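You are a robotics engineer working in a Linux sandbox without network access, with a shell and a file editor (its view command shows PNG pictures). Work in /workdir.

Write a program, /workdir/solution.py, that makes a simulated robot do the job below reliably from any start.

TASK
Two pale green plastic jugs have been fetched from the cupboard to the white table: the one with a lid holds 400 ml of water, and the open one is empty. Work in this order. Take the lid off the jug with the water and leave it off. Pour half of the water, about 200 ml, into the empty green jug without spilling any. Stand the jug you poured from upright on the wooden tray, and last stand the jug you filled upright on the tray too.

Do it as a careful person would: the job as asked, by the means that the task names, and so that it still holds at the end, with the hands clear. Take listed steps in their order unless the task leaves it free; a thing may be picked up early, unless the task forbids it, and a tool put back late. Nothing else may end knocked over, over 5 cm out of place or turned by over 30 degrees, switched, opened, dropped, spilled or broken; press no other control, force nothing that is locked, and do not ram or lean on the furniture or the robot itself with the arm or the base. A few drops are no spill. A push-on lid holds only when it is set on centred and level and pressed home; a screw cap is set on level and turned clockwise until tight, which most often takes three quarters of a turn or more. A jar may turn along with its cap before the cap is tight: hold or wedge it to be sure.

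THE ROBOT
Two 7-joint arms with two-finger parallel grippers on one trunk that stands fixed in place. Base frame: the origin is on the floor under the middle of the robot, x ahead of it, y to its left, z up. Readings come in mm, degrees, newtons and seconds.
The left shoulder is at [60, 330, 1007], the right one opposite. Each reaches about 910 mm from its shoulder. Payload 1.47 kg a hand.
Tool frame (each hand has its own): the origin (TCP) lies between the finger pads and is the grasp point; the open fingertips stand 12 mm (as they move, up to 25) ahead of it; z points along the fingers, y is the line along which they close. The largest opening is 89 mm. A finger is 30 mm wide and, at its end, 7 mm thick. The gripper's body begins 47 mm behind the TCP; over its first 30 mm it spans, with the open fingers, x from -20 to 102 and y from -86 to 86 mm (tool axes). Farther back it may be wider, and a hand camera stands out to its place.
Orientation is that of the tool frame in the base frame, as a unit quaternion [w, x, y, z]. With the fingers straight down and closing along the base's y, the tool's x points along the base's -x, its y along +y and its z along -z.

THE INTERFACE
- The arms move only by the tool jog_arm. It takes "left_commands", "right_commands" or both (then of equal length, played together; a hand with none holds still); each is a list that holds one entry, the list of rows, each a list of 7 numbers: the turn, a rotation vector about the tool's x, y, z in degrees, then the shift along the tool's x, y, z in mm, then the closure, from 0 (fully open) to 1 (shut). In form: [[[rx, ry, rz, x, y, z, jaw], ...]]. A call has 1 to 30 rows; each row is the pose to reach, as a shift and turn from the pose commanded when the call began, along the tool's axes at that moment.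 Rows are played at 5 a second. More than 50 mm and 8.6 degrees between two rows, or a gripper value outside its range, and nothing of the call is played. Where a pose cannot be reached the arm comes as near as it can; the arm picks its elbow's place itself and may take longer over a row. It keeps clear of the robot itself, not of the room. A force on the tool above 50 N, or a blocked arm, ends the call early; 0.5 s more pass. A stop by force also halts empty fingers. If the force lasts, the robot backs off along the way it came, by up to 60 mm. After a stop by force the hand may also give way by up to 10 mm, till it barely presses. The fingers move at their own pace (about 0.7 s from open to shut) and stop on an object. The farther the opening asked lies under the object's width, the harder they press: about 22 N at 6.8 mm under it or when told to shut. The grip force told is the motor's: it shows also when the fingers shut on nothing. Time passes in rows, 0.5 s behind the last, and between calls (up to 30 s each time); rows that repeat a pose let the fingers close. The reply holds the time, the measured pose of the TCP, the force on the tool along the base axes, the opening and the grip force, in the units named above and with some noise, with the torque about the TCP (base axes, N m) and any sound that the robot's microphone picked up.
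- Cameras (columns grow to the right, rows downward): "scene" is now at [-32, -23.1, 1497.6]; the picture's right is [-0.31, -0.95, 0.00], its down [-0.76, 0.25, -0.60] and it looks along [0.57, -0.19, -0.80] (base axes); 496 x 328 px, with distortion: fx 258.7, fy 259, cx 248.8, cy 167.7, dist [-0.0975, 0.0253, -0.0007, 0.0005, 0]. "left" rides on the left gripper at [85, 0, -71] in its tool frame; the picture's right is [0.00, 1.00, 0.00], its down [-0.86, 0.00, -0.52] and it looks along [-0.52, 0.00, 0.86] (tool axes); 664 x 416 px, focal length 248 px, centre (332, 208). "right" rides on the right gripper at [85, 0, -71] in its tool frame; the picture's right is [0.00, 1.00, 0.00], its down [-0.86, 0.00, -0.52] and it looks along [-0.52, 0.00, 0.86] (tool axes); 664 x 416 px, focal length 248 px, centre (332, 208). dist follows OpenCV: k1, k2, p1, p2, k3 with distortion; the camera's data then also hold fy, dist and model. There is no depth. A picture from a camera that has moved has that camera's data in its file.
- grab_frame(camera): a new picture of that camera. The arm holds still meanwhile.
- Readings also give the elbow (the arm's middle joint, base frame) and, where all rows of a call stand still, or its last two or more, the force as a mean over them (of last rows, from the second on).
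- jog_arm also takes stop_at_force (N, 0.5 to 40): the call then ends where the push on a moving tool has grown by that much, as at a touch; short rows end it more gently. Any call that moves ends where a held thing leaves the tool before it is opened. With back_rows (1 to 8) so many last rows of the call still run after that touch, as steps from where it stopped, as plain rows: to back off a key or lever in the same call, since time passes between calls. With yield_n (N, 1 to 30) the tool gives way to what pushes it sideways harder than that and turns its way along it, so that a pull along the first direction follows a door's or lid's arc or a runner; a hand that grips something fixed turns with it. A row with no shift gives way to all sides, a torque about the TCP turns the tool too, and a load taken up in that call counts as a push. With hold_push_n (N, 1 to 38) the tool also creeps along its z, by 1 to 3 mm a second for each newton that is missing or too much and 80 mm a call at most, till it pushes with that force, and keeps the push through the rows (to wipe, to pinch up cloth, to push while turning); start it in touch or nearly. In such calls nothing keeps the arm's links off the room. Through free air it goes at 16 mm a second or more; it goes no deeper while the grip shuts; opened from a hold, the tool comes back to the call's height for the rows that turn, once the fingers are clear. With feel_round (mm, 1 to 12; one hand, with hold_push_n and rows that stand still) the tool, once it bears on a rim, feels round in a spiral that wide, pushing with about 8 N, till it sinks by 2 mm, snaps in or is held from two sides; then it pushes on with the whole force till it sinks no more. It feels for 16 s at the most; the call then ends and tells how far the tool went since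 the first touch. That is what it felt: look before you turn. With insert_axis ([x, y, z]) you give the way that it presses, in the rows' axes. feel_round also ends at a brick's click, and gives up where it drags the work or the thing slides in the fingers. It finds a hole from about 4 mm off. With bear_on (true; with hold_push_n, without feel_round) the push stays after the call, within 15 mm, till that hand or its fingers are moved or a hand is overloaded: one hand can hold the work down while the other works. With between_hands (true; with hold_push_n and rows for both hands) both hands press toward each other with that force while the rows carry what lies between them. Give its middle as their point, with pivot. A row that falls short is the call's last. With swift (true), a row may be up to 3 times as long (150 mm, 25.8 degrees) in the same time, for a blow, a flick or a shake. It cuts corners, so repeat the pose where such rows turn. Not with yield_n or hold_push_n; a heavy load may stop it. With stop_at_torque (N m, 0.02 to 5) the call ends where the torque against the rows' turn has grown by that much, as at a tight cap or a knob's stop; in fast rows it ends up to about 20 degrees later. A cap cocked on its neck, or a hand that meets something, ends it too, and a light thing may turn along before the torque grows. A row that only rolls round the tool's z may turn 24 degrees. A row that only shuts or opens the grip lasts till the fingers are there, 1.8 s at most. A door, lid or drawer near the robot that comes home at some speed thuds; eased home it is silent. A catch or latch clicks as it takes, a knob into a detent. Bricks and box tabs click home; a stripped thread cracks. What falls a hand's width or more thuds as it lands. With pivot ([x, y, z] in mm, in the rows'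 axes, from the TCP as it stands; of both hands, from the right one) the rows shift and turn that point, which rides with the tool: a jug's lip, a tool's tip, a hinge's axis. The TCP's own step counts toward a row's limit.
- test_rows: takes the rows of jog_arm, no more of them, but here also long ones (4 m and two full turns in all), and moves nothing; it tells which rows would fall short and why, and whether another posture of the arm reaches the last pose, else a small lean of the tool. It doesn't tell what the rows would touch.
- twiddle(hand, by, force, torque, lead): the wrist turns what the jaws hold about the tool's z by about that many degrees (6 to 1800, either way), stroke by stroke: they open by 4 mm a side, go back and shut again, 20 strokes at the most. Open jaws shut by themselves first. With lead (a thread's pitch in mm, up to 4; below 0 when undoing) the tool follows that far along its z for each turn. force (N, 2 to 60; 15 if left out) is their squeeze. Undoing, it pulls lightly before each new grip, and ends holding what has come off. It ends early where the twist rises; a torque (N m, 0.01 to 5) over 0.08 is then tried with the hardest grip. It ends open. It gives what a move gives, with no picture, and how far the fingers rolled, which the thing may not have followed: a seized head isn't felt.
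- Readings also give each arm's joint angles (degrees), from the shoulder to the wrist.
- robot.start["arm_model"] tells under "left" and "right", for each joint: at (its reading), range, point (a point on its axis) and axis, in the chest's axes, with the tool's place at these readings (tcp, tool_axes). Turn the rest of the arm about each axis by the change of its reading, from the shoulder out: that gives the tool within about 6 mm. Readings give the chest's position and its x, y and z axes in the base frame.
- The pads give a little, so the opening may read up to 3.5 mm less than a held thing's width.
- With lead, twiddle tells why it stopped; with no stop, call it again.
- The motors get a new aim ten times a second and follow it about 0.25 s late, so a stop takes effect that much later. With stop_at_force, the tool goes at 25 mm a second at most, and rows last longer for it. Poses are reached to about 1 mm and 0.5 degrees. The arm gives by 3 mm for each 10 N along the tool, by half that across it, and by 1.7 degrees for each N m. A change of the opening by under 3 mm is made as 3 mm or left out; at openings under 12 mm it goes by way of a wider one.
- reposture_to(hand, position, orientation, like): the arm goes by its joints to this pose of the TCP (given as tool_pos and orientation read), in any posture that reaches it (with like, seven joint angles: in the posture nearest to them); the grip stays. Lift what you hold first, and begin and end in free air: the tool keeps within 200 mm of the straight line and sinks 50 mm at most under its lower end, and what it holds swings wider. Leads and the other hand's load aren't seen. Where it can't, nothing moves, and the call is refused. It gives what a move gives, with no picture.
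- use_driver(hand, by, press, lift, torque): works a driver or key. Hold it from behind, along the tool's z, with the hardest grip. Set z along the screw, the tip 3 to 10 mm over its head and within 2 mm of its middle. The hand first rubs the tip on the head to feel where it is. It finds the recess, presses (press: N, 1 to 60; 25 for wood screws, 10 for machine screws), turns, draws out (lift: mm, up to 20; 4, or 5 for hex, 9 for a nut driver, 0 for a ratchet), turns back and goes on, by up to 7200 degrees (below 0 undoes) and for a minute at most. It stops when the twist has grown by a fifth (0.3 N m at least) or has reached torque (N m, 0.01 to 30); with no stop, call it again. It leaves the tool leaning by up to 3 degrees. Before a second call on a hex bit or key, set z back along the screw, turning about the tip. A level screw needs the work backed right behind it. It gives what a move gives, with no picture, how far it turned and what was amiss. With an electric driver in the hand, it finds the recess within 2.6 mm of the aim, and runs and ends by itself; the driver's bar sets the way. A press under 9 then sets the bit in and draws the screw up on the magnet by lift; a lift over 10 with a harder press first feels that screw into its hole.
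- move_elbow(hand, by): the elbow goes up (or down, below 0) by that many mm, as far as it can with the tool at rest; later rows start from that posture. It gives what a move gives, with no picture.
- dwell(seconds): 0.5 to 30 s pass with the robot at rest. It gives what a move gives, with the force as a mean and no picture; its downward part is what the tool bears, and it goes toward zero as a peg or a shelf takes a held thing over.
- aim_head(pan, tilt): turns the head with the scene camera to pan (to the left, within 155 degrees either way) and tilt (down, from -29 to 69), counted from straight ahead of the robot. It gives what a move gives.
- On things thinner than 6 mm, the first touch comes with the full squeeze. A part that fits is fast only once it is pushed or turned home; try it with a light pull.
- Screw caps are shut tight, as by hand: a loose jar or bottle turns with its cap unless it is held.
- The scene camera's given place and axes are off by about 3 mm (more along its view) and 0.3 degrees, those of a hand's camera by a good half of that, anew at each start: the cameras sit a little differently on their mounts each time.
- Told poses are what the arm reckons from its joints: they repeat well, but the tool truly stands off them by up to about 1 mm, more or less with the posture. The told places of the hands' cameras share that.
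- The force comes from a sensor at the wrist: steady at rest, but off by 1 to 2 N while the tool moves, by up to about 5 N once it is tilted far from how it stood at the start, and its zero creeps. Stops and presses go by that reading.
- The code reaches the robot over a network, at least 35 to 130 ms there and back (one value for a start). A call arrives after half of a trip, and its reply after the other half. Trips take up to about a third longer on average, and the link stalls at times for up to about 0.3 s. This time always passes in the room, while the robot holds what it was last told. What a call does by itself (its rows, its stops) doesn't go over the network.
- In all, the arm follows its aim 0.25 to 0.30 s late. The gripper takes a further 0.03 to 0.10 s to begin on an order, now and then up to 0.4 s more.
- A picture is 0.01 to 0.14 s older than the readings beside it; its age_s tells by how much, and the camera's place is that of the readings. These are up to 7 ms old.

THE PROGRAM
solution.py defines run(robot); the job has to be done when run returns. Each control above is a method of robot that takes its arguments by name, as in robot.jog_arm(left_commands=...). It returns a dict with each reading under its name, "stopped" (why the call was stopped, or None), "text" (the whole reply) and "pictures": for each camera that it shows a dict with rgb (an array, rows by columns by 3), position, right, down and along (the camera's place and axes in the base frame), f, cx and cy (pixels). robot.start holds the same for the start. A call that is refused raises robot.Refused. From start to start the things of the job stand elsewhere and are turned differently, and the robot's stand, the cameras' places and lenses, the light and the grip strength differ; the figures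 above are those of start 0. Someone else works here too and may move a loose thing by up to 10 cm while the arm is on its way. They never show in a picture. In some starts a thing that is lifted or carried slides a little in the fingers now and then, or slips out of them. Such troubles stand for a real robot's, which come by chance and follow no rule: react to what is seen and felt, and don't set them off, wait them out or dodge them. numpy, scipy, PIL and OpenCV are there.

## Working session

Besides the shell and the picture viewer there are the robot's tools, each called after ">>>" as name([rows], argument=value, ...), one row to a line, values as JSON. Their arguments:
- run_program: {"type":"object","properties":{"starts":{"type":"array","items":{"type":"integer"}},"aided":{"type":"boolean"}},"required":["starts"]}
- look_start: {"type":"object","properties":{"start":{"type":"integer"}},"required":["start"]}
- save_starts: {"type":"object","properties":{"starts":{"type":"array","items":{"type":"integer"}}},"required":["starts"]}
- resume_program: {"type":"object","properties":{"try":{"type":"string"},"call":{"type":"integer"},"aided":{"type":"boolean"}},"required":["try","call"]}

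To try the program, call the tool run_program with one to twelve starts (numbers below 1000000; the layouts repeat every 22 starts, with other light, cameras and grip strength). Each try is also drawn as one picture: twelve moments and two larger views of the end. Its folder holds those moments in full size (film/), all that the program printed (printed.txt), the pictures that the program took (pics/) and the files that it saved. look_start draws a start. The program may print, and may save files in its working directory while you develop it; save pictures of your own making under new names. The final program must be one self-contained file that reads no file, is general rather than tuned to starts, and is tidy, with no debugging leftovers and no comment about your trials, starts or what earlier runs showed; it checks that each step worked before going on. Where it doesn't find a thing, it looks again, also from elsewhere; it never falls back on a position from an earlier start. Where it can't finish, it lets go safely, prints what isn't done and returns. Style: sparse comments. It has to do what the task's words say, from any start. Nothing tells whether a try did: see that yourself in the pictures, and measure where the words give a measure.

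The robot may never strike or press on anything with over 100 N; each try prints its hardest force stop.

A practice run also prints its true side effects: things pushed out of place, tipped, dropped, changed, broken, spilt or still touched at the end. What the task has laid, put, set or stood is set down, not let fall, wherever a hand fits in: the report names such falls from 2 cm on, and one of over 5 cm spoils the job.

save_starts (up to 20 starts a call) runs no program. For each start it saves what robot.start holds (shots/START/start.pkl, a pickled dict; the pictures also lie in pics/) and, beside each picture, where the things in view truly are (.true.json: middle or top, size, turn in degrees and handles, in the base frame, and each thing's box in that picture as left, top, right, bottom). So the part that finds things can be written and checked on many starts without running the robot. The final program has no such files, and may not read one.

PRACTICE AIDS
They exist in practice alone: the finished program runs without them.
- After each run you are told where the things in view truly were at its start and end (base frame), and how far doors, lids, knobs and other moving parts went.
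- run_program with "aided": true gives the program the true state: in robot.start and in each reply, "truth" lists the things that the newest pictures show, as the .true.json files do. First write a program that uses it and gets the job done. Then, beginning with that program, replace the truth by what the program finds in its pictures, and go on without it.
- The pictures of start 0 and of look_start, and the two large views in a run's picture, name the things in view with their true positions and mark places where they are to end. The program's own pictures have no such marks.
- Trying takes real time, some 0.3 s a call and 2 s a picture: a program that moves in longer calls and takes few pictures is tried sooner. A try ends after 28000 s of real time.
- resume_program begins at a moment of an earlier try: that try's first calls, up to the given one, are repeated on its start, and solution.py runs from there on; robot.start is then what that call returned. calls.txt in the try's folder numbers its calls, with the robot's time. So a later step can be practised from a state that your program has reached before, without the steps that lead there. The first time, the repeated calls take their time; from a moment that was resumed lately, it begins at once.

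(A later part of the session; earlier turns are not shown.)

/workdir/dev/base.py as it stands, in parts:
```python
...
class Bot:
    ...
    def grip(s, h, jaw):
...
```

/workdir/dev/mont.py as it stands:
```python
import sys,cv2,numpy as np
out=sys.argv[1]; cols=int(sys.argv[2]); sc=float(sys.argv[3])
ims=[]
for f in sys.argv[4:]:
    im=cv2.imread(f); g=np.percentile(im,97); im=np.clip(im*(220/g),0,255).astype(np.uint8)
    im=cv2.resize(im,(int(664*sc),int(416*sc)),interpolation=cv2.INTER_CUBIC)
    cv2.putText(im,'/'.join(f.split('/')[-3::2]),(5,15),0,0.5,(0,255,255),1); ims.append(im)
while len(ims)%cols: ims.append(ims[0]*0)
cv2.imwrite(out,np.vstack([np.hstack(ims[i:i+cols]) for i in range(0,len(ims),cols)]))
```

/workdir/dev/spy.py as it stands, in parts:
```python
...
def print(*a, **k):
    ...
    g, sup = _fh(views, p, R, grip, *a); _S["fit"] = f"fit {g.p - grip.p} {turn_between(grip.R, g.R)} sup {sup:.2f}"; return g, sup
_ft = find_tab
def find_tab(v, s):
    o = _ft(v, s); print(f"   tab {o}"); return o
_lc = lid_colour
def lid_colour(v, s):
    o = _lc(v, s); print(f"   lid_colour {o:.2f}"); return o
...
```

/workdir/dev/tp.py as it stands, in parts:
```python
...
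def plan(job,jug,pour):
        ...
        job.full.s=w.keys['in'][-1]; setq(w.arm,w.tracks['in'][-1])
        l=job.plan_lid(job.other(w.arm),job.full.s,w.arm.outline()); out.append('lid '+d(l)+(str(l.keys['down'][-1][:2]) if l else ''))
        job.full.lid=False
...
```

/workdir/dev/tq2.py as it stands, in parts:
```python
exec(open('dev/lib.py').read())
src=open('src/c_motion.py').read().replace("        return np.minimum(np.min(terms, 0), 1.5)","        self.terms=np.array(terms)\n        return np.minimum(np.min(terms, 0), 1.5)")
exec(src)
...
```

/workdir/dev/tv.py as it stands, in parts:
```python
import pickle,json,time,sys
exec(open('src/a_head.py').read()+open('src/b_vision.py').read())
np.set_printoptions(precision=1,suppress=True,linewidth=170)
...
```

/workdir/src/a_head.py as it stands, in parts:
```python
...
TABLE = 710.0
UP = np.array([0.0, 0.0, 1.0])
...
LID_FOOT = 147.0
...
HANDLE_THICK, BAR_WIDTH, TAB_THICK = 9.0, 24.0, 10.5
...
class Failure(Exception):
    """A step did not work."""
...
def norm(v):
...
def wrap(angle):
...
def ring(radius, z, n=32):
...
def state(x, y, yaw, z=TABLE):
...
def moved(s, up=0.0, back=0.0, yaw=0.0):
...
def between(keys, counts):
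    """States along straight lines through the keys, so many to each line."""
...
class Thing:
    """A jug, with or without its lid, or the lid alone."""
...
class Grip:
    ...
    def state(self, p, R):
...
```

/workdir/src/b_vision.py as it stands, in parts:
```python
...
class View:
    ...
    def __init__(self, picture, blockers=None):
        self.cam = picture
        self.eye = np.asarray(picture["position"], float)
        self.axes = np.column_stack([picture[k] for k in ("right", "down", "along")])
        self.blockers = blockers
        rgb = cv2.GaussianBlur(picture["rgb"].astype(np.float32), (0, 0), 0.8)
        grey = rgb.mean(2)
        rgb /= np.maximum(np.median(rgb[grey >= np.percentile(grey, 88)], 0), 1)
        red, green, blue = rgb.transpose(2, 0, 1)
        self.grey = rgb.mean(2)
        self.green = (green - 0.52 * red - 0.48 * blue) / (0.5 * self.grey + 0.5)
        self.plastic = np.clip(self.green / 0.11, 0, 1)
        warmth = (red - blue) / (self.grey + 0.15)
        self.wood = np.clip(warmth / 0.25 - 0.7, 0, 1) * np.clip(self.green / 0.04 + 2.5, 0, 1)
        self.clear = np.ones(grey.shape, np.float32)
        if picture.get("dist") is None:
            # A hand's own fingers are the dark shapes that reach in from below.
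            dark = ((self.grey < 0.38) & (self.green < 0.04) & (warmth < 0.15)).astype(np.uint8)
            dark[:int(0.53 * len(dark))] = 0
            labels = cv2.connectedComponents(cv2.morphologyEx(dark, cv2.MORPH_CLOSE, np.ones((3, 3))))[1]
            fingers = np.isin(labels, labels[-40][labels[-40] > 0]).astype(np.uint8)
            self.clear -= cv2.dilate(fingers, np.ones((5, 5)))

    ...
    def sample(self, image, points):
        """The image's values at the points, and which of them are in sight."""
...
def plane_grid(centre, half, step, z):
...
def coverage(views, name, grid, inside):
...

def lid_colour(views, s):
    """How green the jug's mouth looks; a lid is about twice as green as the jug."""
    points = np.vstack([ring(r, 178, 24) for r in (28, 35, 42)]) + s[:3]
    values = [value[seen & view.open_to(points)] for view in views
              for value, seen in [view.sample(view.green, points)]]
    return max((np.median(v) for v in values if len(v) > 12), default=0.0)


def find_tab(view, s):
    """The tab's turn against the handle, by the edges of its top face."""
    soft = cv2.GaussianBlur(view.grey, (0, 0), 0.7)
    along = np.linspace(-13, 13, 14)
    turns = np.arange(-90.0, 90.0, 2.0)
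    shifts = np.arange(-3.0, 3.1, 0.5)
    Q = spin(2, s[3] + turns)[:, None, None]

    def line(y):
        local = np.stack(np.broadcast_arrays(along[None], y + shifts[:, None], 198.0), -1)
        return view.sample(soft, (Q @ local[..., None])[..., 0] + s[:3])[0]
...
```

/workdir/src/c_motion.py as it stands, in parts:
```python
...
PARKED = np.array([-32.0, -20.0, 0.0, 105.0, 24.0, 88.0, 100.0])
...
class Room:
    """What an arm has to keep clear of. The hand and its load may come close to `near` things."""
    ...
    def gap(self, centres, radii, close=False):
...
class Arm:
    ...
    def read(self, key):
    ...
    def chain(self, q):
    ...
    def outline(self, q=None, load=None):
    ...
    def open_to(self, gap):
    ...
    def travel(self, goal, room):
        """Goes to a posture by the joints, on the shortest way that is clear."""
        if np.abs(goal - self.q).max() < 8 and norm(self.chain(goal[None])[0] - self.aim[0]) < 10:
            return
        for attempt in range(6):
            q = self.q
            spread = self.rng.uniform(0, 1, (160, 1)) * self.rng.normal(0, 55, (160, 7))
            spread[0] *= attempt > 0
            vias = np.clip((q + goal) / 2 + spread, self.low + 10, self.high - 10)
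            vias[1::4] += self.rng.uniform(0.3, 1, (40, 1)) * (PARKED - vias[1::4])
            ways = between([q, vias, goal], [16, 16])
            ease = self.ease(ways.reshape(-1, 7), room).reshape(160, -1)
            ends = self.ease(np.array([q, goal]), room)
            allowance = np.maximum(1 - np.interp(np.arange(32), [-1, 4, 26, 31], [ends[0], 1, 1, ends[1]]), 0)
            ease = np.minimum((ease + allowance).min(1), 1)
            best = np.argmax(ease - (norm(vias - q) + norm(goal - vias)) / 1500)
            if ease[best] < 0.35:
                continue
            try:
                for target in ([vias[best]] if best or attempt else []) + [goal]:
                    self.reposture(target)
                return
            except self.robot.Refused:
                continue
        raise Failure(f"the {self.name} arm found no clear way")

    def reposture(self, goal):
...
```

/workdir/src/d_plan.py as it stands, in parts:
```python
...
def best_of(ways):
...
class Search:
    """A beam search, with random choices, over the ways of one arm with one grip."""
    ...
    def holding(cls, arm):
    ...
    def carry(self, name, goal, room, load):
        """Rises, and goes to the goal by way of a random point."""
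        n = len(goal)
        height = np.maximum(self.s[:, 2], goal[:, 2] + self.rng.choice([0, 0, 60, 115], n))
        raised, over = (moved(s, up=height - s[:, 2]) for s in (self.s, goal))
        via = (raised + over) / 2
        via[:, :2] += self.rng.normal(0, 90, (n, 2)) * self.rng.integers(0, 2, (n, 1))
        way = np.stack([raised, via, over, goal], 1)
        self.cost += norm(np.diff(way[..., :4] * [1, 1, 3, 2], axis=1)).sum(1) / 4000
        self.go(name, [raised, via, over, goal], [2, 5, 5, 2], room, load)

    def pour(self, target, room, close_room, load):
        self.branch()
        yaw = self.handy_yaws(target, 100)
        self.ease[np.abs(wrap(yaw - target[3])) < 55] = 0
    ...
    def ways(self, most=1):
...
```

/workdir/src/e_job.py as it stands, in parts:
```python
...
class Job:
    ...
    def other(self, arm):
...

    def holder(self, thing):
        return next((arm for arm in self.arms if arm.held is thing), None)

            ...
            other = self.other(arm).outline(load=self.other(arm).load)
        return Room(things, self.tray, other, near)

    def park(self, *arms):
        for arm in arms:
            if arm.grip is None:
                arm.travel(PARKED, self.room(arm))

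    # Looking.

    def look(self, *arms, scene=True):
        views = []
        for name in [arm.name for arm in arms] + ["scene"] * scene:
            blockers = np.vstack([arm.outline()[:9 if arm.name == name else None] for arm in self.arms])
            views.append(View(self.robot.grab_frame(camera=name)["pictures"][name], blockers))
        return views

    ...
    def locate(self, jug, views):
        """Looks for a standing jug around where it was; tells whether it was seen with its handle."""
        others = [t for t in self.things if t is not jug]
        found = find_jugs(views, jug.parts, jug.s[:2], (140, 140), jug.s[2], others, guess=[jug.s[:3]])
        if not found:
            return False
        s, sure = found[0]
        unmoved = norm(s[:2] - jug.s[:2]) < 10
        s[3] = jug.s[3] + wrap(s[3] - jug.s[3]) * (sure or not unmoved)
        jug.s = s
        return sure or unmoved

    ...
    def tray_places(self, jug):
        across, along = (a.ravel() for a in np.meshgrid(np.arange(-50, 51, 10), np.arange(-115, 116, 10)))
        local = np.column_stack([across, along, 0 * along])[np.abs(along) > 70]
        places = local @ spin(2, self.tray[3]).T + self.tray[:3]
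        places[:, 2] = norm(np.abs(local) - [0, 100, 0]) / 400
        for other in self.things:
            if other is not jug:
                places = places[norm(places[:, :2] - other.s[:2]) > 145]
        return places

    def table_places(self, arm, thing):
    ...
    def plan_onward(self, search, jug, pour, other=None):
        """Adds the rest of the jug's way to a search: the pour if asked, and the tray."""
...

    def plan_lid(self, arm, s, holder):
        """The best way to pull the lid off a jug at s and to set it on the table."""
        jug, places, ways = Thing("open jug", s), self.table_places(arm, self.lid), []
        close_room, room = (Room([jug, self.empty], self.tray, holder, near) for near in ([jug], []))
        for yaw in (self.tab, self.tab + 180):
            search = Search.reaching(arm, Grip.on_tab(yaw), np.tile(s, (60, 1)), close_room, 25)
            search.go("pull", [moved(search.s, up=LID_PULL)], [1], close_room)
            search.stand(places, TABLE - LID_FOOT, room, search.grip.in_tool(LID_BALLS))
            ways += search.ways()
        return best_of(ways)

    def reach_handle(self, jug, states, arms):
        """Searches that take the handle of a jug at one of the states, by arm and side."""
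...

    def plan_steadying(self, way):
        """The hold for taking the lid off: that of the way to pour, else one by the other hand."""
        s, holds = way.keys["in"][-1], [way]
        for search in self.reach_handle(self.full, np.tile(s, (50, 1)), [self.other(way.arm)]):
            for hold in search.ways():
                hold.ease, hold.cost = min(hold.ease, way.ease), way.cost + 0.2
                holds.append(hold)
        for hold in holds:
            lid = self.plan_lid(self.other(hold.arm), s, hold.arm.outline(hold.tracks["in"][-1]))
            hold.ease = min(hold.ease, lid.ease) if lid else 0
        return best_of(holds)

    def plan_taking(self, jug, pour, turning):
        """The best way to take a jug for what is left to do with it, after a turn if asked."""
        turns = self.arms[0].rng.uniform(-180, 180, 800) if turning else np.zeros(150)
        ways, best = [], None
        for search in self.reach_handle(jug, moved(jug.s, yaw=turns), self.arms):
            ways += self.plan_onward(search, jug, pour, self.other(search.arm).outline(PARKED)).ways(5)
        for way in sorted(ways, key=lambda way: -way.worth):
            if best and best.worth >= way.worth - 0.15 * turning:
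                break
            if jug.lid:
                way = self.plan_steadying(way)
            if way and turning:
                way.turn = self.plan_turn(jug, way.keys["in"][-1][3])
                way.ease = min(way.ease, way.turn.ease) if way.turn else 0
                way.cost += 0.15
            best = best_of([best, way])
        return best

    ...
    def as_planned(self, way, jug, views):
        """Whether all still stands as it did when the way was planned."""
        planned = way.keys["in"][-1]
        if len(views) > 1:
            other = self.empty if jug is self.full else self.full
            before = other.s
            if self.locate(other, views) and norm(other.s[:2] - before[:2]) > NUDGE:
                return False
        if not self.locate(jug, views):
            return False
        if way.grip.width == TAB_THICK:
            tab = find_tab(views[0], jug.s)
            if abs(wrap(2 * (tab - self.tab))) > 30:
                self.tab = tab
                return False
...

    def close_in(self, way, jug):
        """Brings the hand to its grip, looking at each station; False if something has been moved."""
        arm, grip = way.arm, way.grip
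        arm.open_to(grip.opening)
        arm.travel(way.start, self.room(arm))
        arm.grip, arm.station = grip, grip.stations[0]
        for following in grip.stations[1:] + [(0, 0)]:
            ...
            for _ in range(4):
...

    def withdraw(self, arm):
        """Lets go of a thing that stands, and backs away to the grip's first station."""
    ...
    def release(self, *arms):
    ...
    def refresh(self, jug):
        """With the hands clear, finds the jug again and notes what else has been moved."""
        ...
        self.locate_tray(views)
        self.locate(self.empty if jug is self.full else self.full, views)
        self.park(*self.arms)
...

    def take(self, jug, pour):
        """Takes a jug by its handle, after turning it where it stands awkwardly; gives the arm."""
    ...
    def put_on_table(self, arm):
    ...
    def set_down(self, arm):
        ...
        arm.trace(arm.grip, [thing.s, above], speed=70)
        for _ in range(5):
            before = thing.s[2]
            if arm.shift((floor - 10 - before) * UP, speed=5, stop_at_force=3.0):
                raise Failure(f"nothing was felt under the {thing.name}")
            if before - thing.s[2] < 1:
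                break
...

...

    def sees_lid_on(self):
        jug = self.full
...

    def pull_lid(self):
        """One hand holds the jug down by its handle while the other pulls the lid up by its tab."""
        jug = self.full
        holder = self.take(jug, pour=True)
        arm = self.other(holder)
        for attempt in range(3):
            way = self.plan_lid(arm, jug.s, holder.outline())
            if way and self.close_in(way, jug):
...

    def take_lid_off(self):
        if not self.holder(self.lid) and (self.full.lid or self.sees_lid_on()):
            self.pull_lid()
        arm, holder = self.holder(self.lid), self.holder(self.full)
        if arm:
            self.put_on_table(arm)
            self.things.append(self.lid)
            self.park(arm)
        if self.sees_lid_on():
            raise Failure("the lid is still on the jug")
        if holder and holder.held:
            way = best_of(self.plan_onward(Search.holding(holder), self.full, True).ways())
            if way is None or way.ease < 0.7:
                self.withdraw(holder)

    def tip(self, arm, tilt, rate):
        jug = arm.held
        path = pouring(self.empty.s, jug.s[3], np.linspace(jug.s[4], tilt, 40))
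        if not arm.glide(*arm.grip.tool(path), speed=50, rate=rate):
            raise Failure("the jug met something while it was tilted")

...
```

```bash
cd /workdir; ls runs/021_start13/pics | grep png | tr '\n' ' '; f=$(ls runs/021_start13/pics/*.png | grep -v 000_ | sed -n '5,8p'); python3 dev/mont.py dev/o.png 2 1 $f
```

```text
078_scene.png 079_right.png 081_scene.png 082_right.png 084_scene.png 085_right.png 087_scene.png 088_right.png 090_scene.png 091_right.png 
```

View /workdir/dev/o.png

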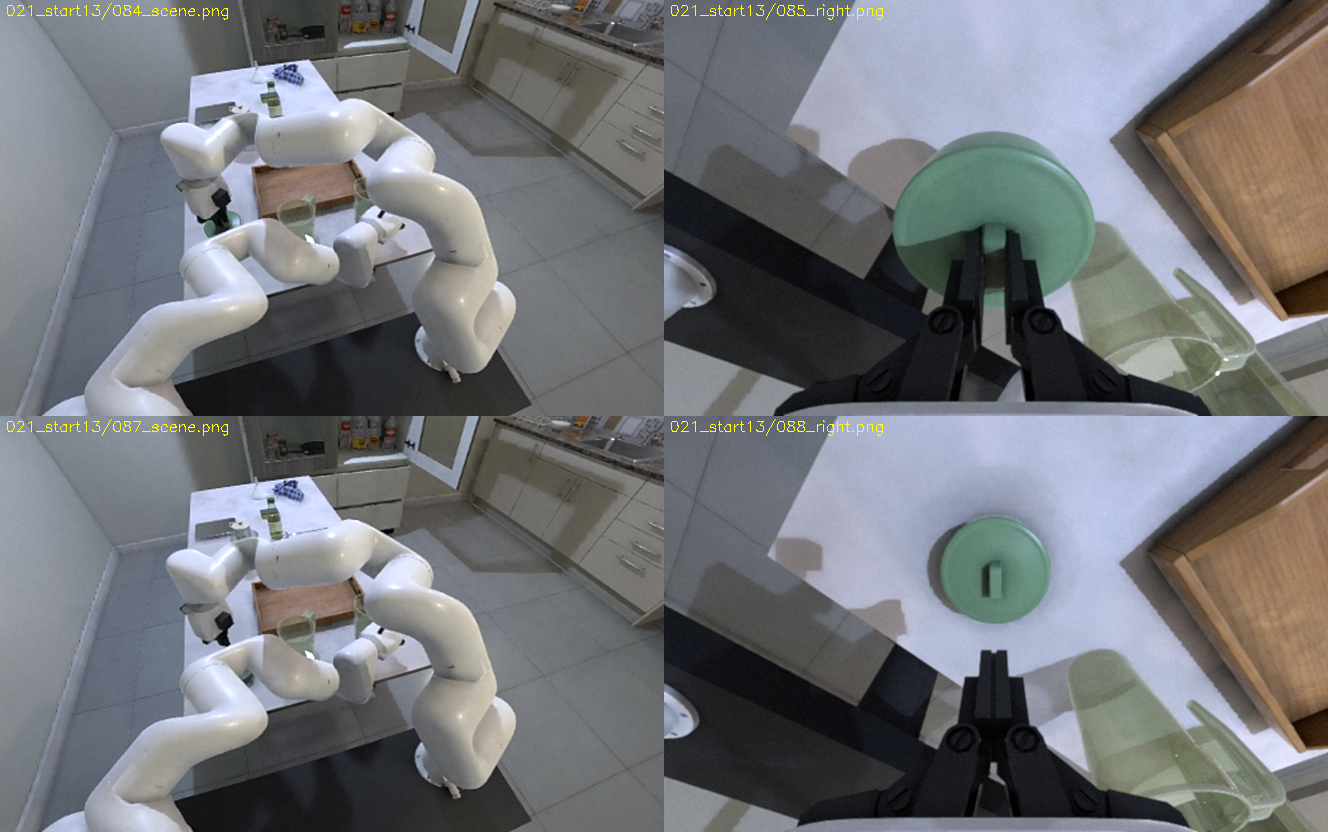

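```bash
cd /workdir; python3 - <<'E'
def edit(path, pairs):
    s=open(path).read()
    for a,b in pairs:
        assert a in s, (path,a)
        s=s.replace(a,b)
    open(path,'w').write(s)
def rep(path,a,b,new):
    s=open(path).read(); i=s.index(a); j=s.index(b,i); open(path,'w').write(s[:i]+new+s[j:])

V='src/b_vision.py'; J='src/e_job.py'; M='src/c_motion.py'; P='src/d_plan.py'
edit(V,[('''        self.plastic = np.clip(self.green / 0.11, 0, 1)
''','''        self.plastic, self.solid = np.clip(self.green / 0.11, 0, 1), np.clip(self.green / 0.05 - 2.4, 0, 1)
''')])
rep(V,"def lid_colour(","def find_tab(",'''def lid_colour(views, s):
    """How green the jug's mouth looks, in two views at least; a lid is twice as green as the jug."""
    points = np.vstack([ring(r, 178, 24) for r in (28, 35, 42)]) + s[:3]
    values = [value[seen & view.open_to(points)] for view in views
              for value, seen in [view.sample(view.green, points)]]
    return min(sorted(np.median(v) for v in values if len(v) > 12)[-2:], default=0.0)


def find_lid(views, near, jugs):
    """The place of a lid that lies about, or None."""
    grid = plane_grid(near[:2], (300, 300), 10, TABLE).reshape(-1, 3)
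    for jug in jugs:
        grid = grid[norm(grid[:, :2] - jug.s[:2]) > 85]
    value = coverage(views, "solid", grid, np.vstack([ring(20, 30, 6), ring(42, 25, 12)]))
    return grid[value.argmax()] if value.max() > 0.5 else None


''')

edit(M,[('''        """Goes to a posture by the joints, on the shortest way that is clear."""
        if np.abs(goal - self.q).max() < 8 and norm(self.chain(goal[None])[0] - self.aim[0]) < 10:
            return
''','''        """Goes to a posture by the joints, on the shortest way that is clear; False if there is none."""
        if np.abs(goal - self.q).max() < 12 and norm(self.chain(goal[None])[0] - self.aim[0]) < 10:
            return True
'''),('''                    self.reposture(target)
                return
''','''                    self.reposture(target)
                return True
'''),('''        raise Failure(f"the {self.name} arm found no clear way")
''','''        return False
''')])

edit(P,[('''        self.cost += norm(np.diff(way[..., :4] * [1, 1, 3, 2], axis=1)).sum(1) / 4000
''','''        self.cost += norm(np.diff(way[..., :4] * [1, 1, 3, 2], axis=1)).sum(1) / 4000
        if self.grip.width == TAB_THICK:
            # The lid had better not pass over the other jug or the tray.
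            route = between([raised, via, over], [8, 8])[..., :3]
            self.cost += 0.03 * (room.gap((route * [1, 1, 0] + (TABLE + 20) * UP)[..., None, :], 50.0) < 0).sum(1)
''')])

rep(J,"    def park(","    # Looking.",'''    def park(self, *arms):
        waiting = [arm for arm in arms if arm.grip is None]
        for _ in range(3):
            waiting = [arm for arm in waiting if not arm.travel(PARKED, self.room(arm))]
        if waiting:
            raise Failure(f"the {waiting[0].name} arm found no clear way back")

''')
edit(J,[('''        arm.travel(way.start, self.room(arm))
''','''        if not arm.travel(way.start, self.room(arm)):
            return False
'''),
('''        """Brings the hand to its grip, looking at each station; False if something has been moved."""''',
 '''        """Brings the hand to its grip, looking at each station; False if that needs a new plan."""'''),
('''                places = places[norm(places[:, :2] - other.s[:2]) > 145]''','''                places = places[norm(places[:, :2] - other.s[:2]) > (145 if other.jug else 108)]'''),
('''    def holder(self, thing):''','''    def other_jug(self, jug):
        return self.empty if jug is self.full else self.full

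    def holder(self, thing):'''),
('''            other = self.empty if jug is self.full else self.full
''','''            other = self.other_jug(jug)
'''),
('''self.locate(self.empty if jug is self.full else self.full, views)''','''self.locate(self.other_jug(jug), views)'''),
('''    def plan_lid(self, arm, s, holder):''','''    def plan_lid(self, arm, jug, s, holder):'''),
('''        jug, places, ways = Thing("open jug", s), self.table_places(arm, self.lid), []
        close_room, room = (Room([jug, self.empty], self.tray, holder, near) for near in ([jug], []))
''','''        jugs, places, ways = [Thing("open jug", s), self.other_jug(jug)], self.table_places(arm, self.lid), []
        close_room, room = (Room(jugs, self.tray, holder, near) for near in (jugs[:1], []))
'''),
('''    def plan_steadying(self, way):
        """The hold for taking the lid off: that of the way to pour, else one by the other hand."""''','''    def plan_steadying(self, jug, way):
        """The hold for taking the lid off: that of the given way, else one by the other hand."""'''),
('''self.reach_handle(self.full, np.tile(s, (50, 1))''','''self.reach_handle(jug, np.tile(s, (50, 1))'''),
('''self.plan_lid(self.other(hold.arm), s, hold''','''self.plan_lid(self.other(hold.arm), jug, s, hold'''),
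('''way = self.plan_steadying(way)''','''way = self.plan_steadying(jug, way)'''),
('''abs(wrap(2 * (tab - self.tab))) > 30''','''abs(wrap(2 * (tab - self.tab))) > 44'''),
('''        for _ in range(5):
            before = thing.s[2]''','''        for touches in range(6):
            before = thing.s[2]'''),
('''            if before - thing.s[2] < 1:''','''            if touches and before - thing.s[2] < 1:'''),
('''    def pull_lid(self):
        """One hand holds the jug down by its handle while the other pulls the lid up by its tab."""
        jug = self.full
        holder = self.take(jug, pour=True)
''','''    def pull_lid(self, jug):
        """One hand holds the jug down by its handle while the other pulls the lid up by its tab."""
        holder = self.take(jug, pour=jug is self.full)
'''),
('''self.plan_lid(arm, jug.s, holder.outline())''','''self.plan_lid(arm, jug, jug.s, holder.outline())'''),
])
rep(J,"    def sees_lid_on(","    def pull_lid(",'''    def covered(self):
        """Looks where the lid is; gives the jug that it is on, or None."""
        jugs = [self.full, self.empty]
        views = self.look(*self.arms) if self.holder(self.full) else self.refresh(self.full)
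        for jug in jugs:
            jug.lid = bool(lid_colour(views, jug.s) > self.lid_green)
            if jug.lid:
                return jug
        place = find_lid(views, self.lid.s, jugs)
        if place is not None:
            self.lid.s = state(*place[:2], 0.0, TABLE - LID_FOOT)
            self.things = jugs + [self.lid]
        return None

''')
rep(J,"    def take_lid_off(","    def tip(",'''    def take_lid_off(self):
        if not self.holder(self.lid):
            jug = self.full if self.full.lid else self.covered()
            if jug is None:
                return
            self.pull_lid(jug)
        arm, holder = self.holder(self.lid), self.holder(self.full)
        self.put_on_table(arm)
        self.things = [self.full, self.empty, self.lid]
        self.release(*[self.other(arm)] * (not holder))
        self.park(arm)
        if self.covered():
            raise Failure("the lid is still on a jug")
        if holder and holder.held:
            way = best_of(self.plan_onward(Search.holding(holder), self.full, True).ways())
            if way is None or way.ease < 0.7:
                self.withdraw(holder)

''')
edit('dev/tp.py',[("job.plan_lid(job.other(w.arm),job.full.s","job.plan_lid(job.other(w.arm),job.full,job.full.s")])
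edit('dev/spy.py',[('''_ft = find_tab''','''_fl = find_lid
def find_lid(v, n, j):
    o = _fl(v, n, j); print(f"   lid at {o} expected {n[:2]}"); return o
_ft = find_tab''')])
E
export OMP_NUM_THREADS=1 OPENBLAS_NUM_THREADS=1; (python3 dev/tp.py 0 4 13 14 > dev/tp_a.txt 2>&1 &  python3 dev/tp.py 10 15 21 6 > dev/tp_b.txt 2>&1; wait); cat dev/tp_a.txt dev/tp_b.txt | cut -c1-200; dev/build.sh dev/spy.py
```

```text
0 A [ 580. -308. -120.] B [ 583. -118.   86.] | l+1* e0.95 T(r+0* e1.00 to -167) | lid r+0 e1.00[ 480. -450.] | re r-1 e1.00 | pour -175 at [  10. -105.] | B l-1 e0.92 | 27s
4 A [ 391. -215.   -5.] B [401.  34. -16.] | r-1 e1.00 T(r+0* e1.00 to -104) | lid l+0 e1.00[430. 180.] | pour -126 at [ 20. -75.] | B l-1 e1.00 | 14s
13 A [ 530. -326. -120.] B [501. -81. -43.] | l+1 e0.81 T(r+0* e1.00 to -162) | lid r+0 e1.00[ 720. -450.] | pour -136 at [ 30. 115.] | B r+1 e0.91 | 18s
14 A [ 467. -196.  -54.] B [446.   6.  16.] | r+1 e0.76 | lid l+0 e0.76[490. 210.] | pour -41 at [-20.  95.] | B r+1 e1.00 | 7s
10 A [ 530. -367. -120.] B [ 525. -176.  -92.] | l+1 e0.79 T(r+0* e1.00 to -166) | lid r+0 e1.00[ 710. -490.] | pour 172 at [  0. 105.] | B r+1 e1.00 T(r+0* e1.00 to 168) | 16s
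15 A [ 530. -314. -120.] B [514. -52. -71.] | l+1* e1.00 T(r+0* e1.00 to -143) | lid r+0 e1.00[510. 130.] | re r-1 e1.00 | pour -140 at [-10. -85.] | B l+1 e1.00 | 29s
21 A [ 437. -271. -126.] B [ 442.   74. -165.] | l+1 e0.62 T(r+0* e1.00 to -145) | lid r+0 e1.00[ 650. -400.] | pour -103 at [ 10. -85.] | B r-1 e1.00 | 23s
6 A [ 404. -104.  -76.] B [577.  18. -85.] | l+1 e1.00 T(l+0* e1.00 to 139) | lid r+0 e1.00[ 530. -400.] | pour 164 at [ 40. 105.] | B l+1 e0.96 | 14s
1546 solution.py
```

>>> run_program(starts=[13], aided=true)

```text
start 13: the program ran to its end; ended at 506 s after 281 calls; force stops 0; side effects: jug/cap on the floor; picture: runs/022_start13/film.png
truly, at the start (base frame, mm): jug middle [520.0, -343.0, 797.0], turned -30.0 degrees; jug middle [515.0, -94.0, 797.0], turned 47.0 degrees; tray top [770.0, -176.0, 719.0], turned -90.0 degrees; jug lid middle [530.0, -326.0, 882.0], turned -30.0 degrees
truly, at the end (base frame, mm): jug middle [746.0, -274.0, 806.0], turned -133.0 degrees; jug middle [778.0, -98.0, 806.0], turned -46.0 degrees; tray top [770.0, -176.0, 719.0], turned -90.0 degrees
24|[24 55s] close_in: False l+1 e1.00 c0.73 ['in'] yaw -143 gap 23.5 0.1 F [ 0.3  0.1 -0.1]
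64|stop 64 jog_arm stopped in row 9 (right hand): the held thing left the tool; the commanded pose is now the measured one [-0.1, 0.5, -0.8] [-0.3, -0.1, -0.1]
64|SOUND 64 {'heard': 'thud'}
64|Trouble: the lid slipped out of the fingers
65|SOUND 65 {'heard': 'thud'}
254|CAL filled jug holds 183; poured 199; water 408; lag 1.8
281|Done.
```

```bash
cd /workdir; cut -c1-200 runs/022_start13/log.txt | sed -n 1,42p; sed -n 52,70p runs/022_start13/calls.txt | tr '\n' ';'; ls runs/022_start13/film
```

```text
   lid_colour 0.08
   lid_colour 0.19
[8 16s] survey: (array([ 533. , -323. , -120.5]), 'err [ 3.1  3.2 -0.5] yaw -0 tilt 0', array([501.5, -80.5, -42. ]), 'err [ 1.   0.5 -0.5] yaw 1 tilt 0', array([ 768. , -180.5,    1. ]), 'err [-2.  -
[11 16s] locate: full jug True 3v [ 531.  -326.  -120.5] err [ 1.1  0.2 -0.5] yaw -0 tilt 0
[11 16s] locate_tray: True [ 769. -181.    1.] err [-1. -5.] 1
[11 16s] locate: empty jug True 3v [501.  -80.5 -41.5] err [ 0.6  0.6 -0.5] yaw 2 tilt 0
[11 16s] plan_taking: full jug turning False None turn None
[11 16s] plan_taking: full jug turning True l+1 e1.00 c0.73 ['in'] yaw -143 turn r+0 e1.00 c0.03 ['in', 'turn', 'out'] yaw -120
[15 37s] locate: empty jug True 2v [502. -82. -41.] err [ 1.7 -0.8 -0.5] yaw 2 tilt 0
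[15 37s] locate: full jug True 2v [ 531. -326. -120.] err [ 1.2  0.1 -0.5] yaw 0 tilt 0
[17 41s] locate: full jug True 1v [ 531.5 -326.  -120. ] err [ 1.8  0.1 -0.5] yaw 0 tilt 0
[19 45s] close_in: True r+0 e1.00 c0.03 ['in', 'turn', 'out'] yaw -120 gap 25.5 21.4 F [-0.3 -0.7  0.3]
[24 55s] close_in: False l+1 e1.00 c0.73 ['in'] yaw -143 gap 23.5 0.1 F [ 0.3  0.1 -0.1]
[27 55s] locate: full jug True 3v [ 530.5 -325.  -141.5] err [ 1.2 -0.1 -0.5] yaw -0 tilt 0
[27 55s] locate_tray: True [ 770. -180.    1.] err [ 0. -4.] 1
[27 55s] locate: empty jug True 3v [501.  -81.5 -41. ] err [ 0.7 -0.3 -0.5] yaw 2 tilt 0
[27 55s] plan_taking: full jug turning False l+1 e0.99 c0.55 ['in'] yaw -142 turn None
[33 80s] locate: empty jug False 2v [501.  -81.5 -41. ] err [ 0.7 -0.3 -0.5] yaw 2 tilt 0
[33 80s] locate: full jug True 2v [ 532.  -324.5 -141. ] err [ 2.8  0.2 -0.5] yaw 0 tilt 0
[35 84s] locate: full jug True 1v [ 531.  -324.5 -138. ] err [ 2.5 -0.5 -0.5] yaw 3 tilt 0
[46 100s] weigh: left 0.38
[47 100s] locate: full jug True 1v [ 532.  -324.5 -139. ] err [ 3.3 -0.3 -0.5] yaw 2 tilt 0
[49 104s] close_in: True l+1 e0.99 c0.55 ['in'] yaw -142 gap 8.7 22.4 F [ 0.6  0.3 -0.5]
   repost 52 right [-78.1  -5.7  76.1 109.2   5.8  72.2 -44.9] off [ 5.5  1.5 -4.7  0.2 -1.5 -0.3  1.3]
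[54 111s] locate: empty jug True 2v [500. -81. -41.] err [-0.3  0.2 -0.5] yaw 2 tilt 0
[54 111s] locate: full jug True 2v [ 526.  -321.5 -139. ] err [-0.7 -0.3 -0.5] yaw 0 tilt 0
   tab -6.0
[56 114s] locate: full jug True 1v [ 526.  -321.5 -139. ] err [-0.7 -0.3 -0.5] yaw 0 tilt 0
   tab -2.0
[58 118s] close_in: True r+0 e0.96 c0.59 ['in', 'pull', 'to stand', 'down', 'out'] yaw -139 gap 10.4 21.6 F [-0.7  0.3  0.2]
[59 119s] downward: right -0.17 z 710.0
   SOUND 60 {'heard': 'pop'}
[62 129s] downward: right 0.21 z 760.0
   stop 64 jog_arm stopped in row 9 (right hand): the held thing left the tool; the commanded pose is now the measured one [-0.1, 0.5, -0.8] [-0.3, -0.1, -0.1]
   SOUND 64 {'heard': 'thud'}
Trouble: the lid slipped out of the fingers
   SOUND 65 {'heard': 'thud'}
[77 153s] locate: full jug True 3v [ 528.5 -320.5 -139. ] err [ 1.8  0.7 -0.5] yaw 0 tilt 0
[77 153s] locate_tray: True [ 768.5 -179.5    1. ] err [-1.5 -3.5] 1
[77 153s] locate: empty jug True 3v [501. -81. -41.] err [ 0.7  0.2 -0.5] yaw 2 tilt 0
   lid_colour 0.06
   lid_colour 0.07
52 111.1 s reposture_to;53 111.2 s grab_frame;54 111.3 s grab_frame;55 114.1 s jog_arm;56 114.2 s grab_frame;57 116.8 s jog_arm;58 118.0 s jog_arm;59 119.1 s dwell;60 123.4 s jog_arm;61 127.6 s jog_arm;62 128.7 s dwell;63 130.6 s jog_arm;64 133.0 s jog_arm;65 134.0 s jog_arm;66 136.2 s jog_arm;67 138.0 s jog_arm;68 139.2 s jog_arm;69 142.0 s jog_arm;70 144.2 s reposture_to;00_0s.png
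01_37s.png
02_57s.png
03_98s.png
04_136s.png
05_173s.png
06_217s.png
07_286s.png
08_373s.png
09_437s.png
10_476s.png
11_506s.png
```

View /workdir/runs/022_start13/film.png

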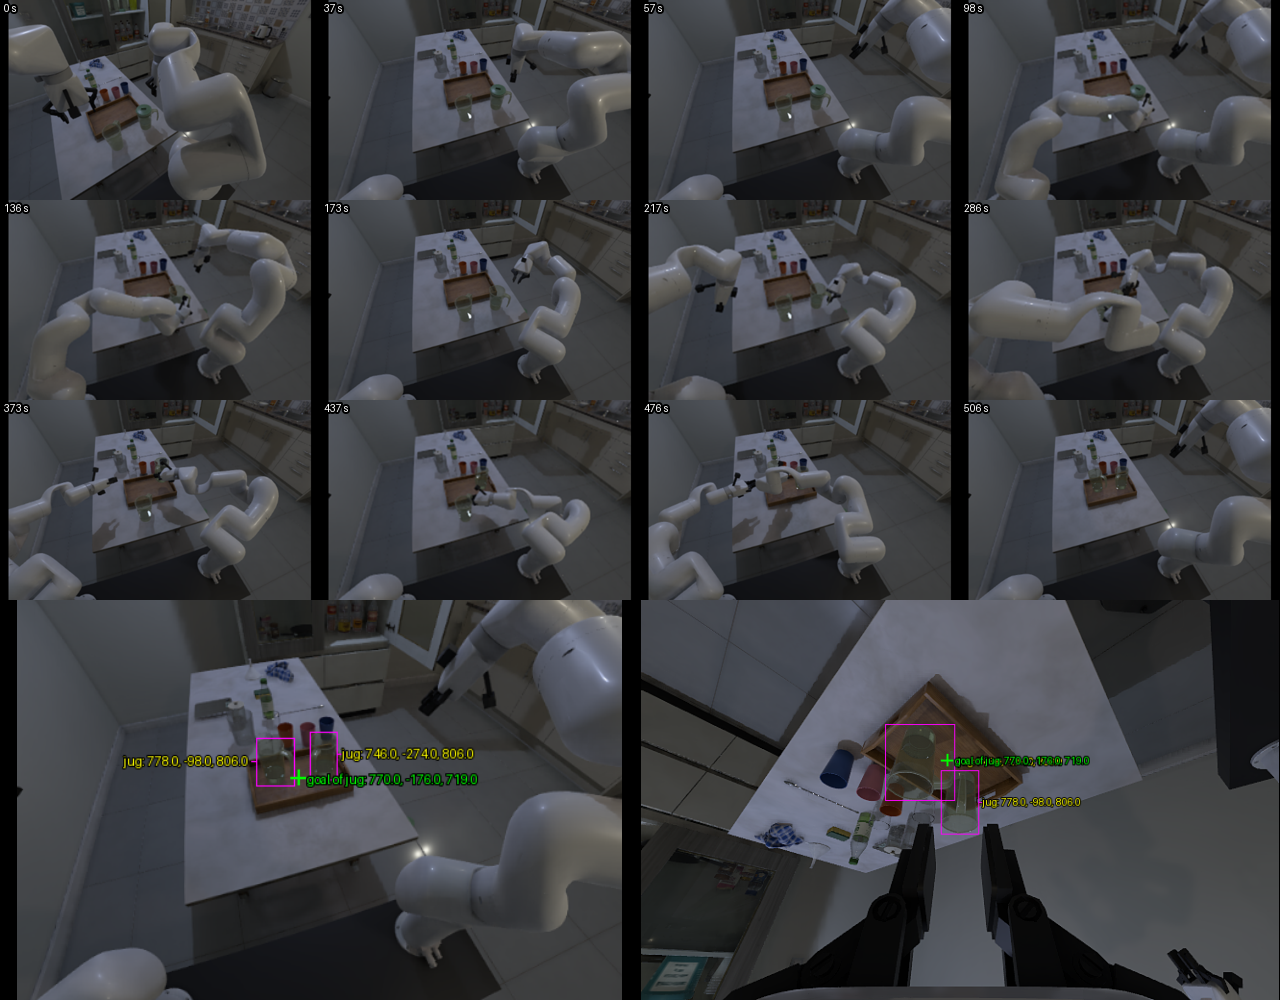

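```bash
cd /workdir; ls; ls runs | tail -20; wc -l src/*.py; cat src/a_head.py
```

```text
__pycache__
dev
pics
runs
shots
solution.py
src
start0
018_start6
018_start7
018_start8
019_start3
019_start5
019_start8
020_start10
020_start11
020_start12
020_start13
020_start14
020_start15
020_start16
020_start17
020_start21
020_start4
020_start6
020_start9
021_start13
022_start13
  189 src/a_head.py
  306 src/b_vision.py
  284 src/c_motion.py
  142 src/d_plan.py
  532 src/e_job.py
 1453 total
"""Take the lid off the full jug, pour half into the empty one and stand both on the tray.

Units are mm, degrees and newtons. A jug's frame has its origin under the middle of the base,
x toward the handle and z up; the lid shares that frame. A thing's state is
(x, y, z, yaw, tilt about the lip, how far the hand stands back from its grip).
"""
import cv2
import numpy as np
from scipy.spatial import cKDTree
from scipy.spatial.transform import Rotation, Slerp

TABLE = 710.0
UP = np.array([0.0, 0.0, 1.0])
LIP = np.array([-57.0, 0.0, 173.0])
LID_FOOT = 147.0
TRAY_HALF = np.array([140.0, 200.0])
TRAY_FLOOR, TRAY_SIDE, TRAY_END = 9.0, 45.0, 62.0
HANDLE_THICK, BAR_WIDTH, TAB_THICK = 9.0, 24.0, 10.5
JUG_GRAMS = 80.0
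STATED_ML = 400.0
LID_PULL = 50.0
NUDGE = 18.0
POUR_LAG = 3.5
ML_PER_NEWTON = 101.9
CAMERA = np.array([85.0, 0.0, -71.0])
CAMERA_AXES = np.array([[0.0, -0.8566, -0.516], [1.0, 0.0, 0.0], [0.0, -0.516, 0.8566]])


class Failure(Exception):
    """A step did not work."""


class Lost(Failure):
    """The thing is no longer in the fingers."""


# ---------------------------------------------------------------- geometry

def norm(v):
    return np.linalg.norm(v, axis=-1)


def wrap(angle):
    return (angle + 180.0) % 360.0 - 180.0


def heading(angle):
    a = np.radians(angle)
    return np.stack([np.cos(a), np.sin(a), 0 * a], -1)


def azimuth(v):
    return np.degrees(np.arctan2(v[..., 1], v[..., 0]))


def spin(axis, angle):
    a = np.radians(angle)
    i, j = (axis + 1) % 3, (axis + 2) % 3
    R = np.zeros(np.shape(a) + (3, 3))
    R[..., axis, axis] = 1
    R[..., i, i] = R[..., j, j] = np.cos(a)
    R[..., j, i], R[..., i, j] = np.sin(a), -np.sin(a)
    return R


def frame(z, x):
    z = z / norm(z)[..., None]
    y = np.cross(z, x)
    y /= norm(y)[..., None]
    return np.stack([np.cross(y, z), y, z], -1)


def turn_between(R0, R1):
    return np.degrees(Rotation.from_matrix(R0.T @ R1).as_rotvec())


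def ring(radius, z, n=32):
    return heading(np.arange(n) * 360.0 / n) * radius + z * UP


def box(x, y, z0, z1):
    return np.array([[i * x, j * y, z] for i in (-1, 1) for j in (-1, 1) for z in (z0, z1)], float)


def balls(centres, radius):
    return np.column_stack([centres, np.full(len(centres), float(radius))])


def state(x, y, yaw, z=TABLE):
    return np.array([x, y, z, yaw, 0.0, 0.0])


def moved(s, up=0.0, back=0.0, yaw=0.0):
    step = np.zeros(np.broadcast(up, back, yaw).shape + (6,))
    step[..., 2], step[..., 3], step[..., 5] = up, yaw, back
    return s + step


def pose_of(s):
    upright = spin(2, s[..., 3])
    R = upright @ spin(1, -s[..., 4])
    return s[..., :3] + (upright - R) @ LIP, R


def between(keys, counts):
    """States along straight lines through the keys, so many to each line."""
    keys = np.broadcast_arrays(*keys)
    return np.stack([a + (b - a) * (i + 1) / n for a, b, n in zip(keys, keys[1:], counts)
                     for i in range(n)], -2)


def handle_parts():
    # Cross-sections: outer (radius, height), inner (radius, height), half width.
    cuts = [(50, 166, 50, 137, 12.7), (66, 166, 66, 155, 12.7), (80, 165, 77, 156, 12.6),
            (91, 158, 84, 151, 12.4), (96, 144, 87, 141, 12), (96.5, 115, 87.5, 115, 10.5),
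            (95.5, 90, 87.5, 90, 9.2), (92.5, 70, 86, 70, 8), (88.5, 54, 84.5, 54, 6.5)]
    quads = [[(r, side * w, z) for r, z in ((r0, z0), (r1, z1)) for side in (-1, 1)]
             for r0, z0, r1, z1, w in cuts]
    return [np.array(a + b, float) for a, b in zip(quads, quads[1:])]


BODY_PARTS = [np.vstack([ring(40, 0), ring(42, 4), ring(52, 168)]),
              np.vstack([ring(53, 169), ring(53, 172.5), [[-58, 0, 172], [-47, 0, 140]]])]
HANDLE_PARTS = handle_parts()
LID_PARTS = [np.vstack([ring(52.5, 174), ring(52.5, 180), ring(50, 182), ring(20, 185)]),
             box(16, 5.5, 183, 198)]
TRAY_PARTS = [np.vstack([box(*TRAY_HALF, 0, TRAY_SIDE), box(75, TRAY_HALF[1], 0, TRAY_END)])]
HANDLE_BALLS = np.vstack([balls([[88, 0, 60], [91, 0, 95], [91, 0, 125]], 9),
                          balls([[84, 0, 153]], 15)])
JUG_BALLS = np.vstack([balls(ring(36, 7, 8), 7), balls(ring(47, 167, 8), 7), HANDLE_BALLS,
                       balls([[0, 0, 47], [0, 0, 85]], 46), balls([[0, 0, 122]], 50)])
LID_BALLS = balls(ring(36, LID_FOOT + 17, 8), 17)


class Thing:
    """A jug, with or without its lid, or the lid alone."""

    def __init__(self, name, s, jug=True, lid=False):
        self.name, self.s, self.jug, self.lid = name, s, jug, lid
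        self.bulk, self.foot = (JUG_BALLS, 0.0) if jug else (LID_BALLS, LID_FOOT)

    @property
    def parts(self):
        return (HANDLE_PARTS + BODY_PARTS) * self.jug + LID_PARTS * self.lid

    def posts(self):
        """Upright cylinders (x, y, radius, top) that enclose the thing."""
        x, y, z, yaw = self.s[:4]
        handle = (*(self.s[:3] + 78 * heading(yaw))[:2], 22.0, z + 166)
        return [(x, y, 55.0, z + (198 if self.lid else 173))] + [handle] * self.jug


class Grip:
    """The tool's pose in a thing's frame."""

    def __init__(self, p, R, width, opening, stations):
        self.p, self.R, self.width, self.opening = np.asarray(p, float), R, width, opening
        # Where the hand stops to look on its way in: so far up, and so far back.
        self.stations = stations

    @classmethod
    def on_handle(cls, side, dip=22.0):
        # From the side, one finger through the hook: the pads' faces bear the jug's moment.
        z = np.array([0.0, side * np.cos(np.radians(dip)), -np.sin(np.radians(dip))])
        return cls(np.array([93.0, 0.0, 112.0]) - 12 * z, frame(z, UP), HANDLE_THICK, 24.0,
                   [(110, 75), (0, 75), (0, 32)])

    @classmethod
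    def on_tab(cls, yaw):
        return cls([0.0, 0.0, 212.0], frame(-UP, heading(yaw)), TAB_THICK, 40.0,
                   [(0, 100), (0, 35)])

    @classmethod
    def on_bar(cls, yaw):
        # From above, across the handle's top: too weak to lift the jug, but good to swivel it.
        return cls([78.0, 0.0, 171.0], frame(-UP, heading(yaw)), BAR_WIDTH, 52.0, [(0, 135), (0, 50)])

    def tool(self, s):
        p, Q = pose_of(s)
        R = Q @ self.R
        return p + Q @ self.p - s[..., 5:6] * R[..., 2], R

    def state(self, p, R):
        Q = R @ self.R.T
        yaw, tilt = np.degrees(np.arctan2([-Q[0, 1], Q[2, 0]], [Q[1, 1], Q[2, 2]]))
        return np.r_[p + Q @ (LIP - self.p) - spin(2, yaw) @ LIP, yaw, tilt, 0.0]

    def in_tool(self, spheres):
        return np.column_stack([(spheres[:, :3] - self.p) @ self.R, spheres[:, 3]])
```

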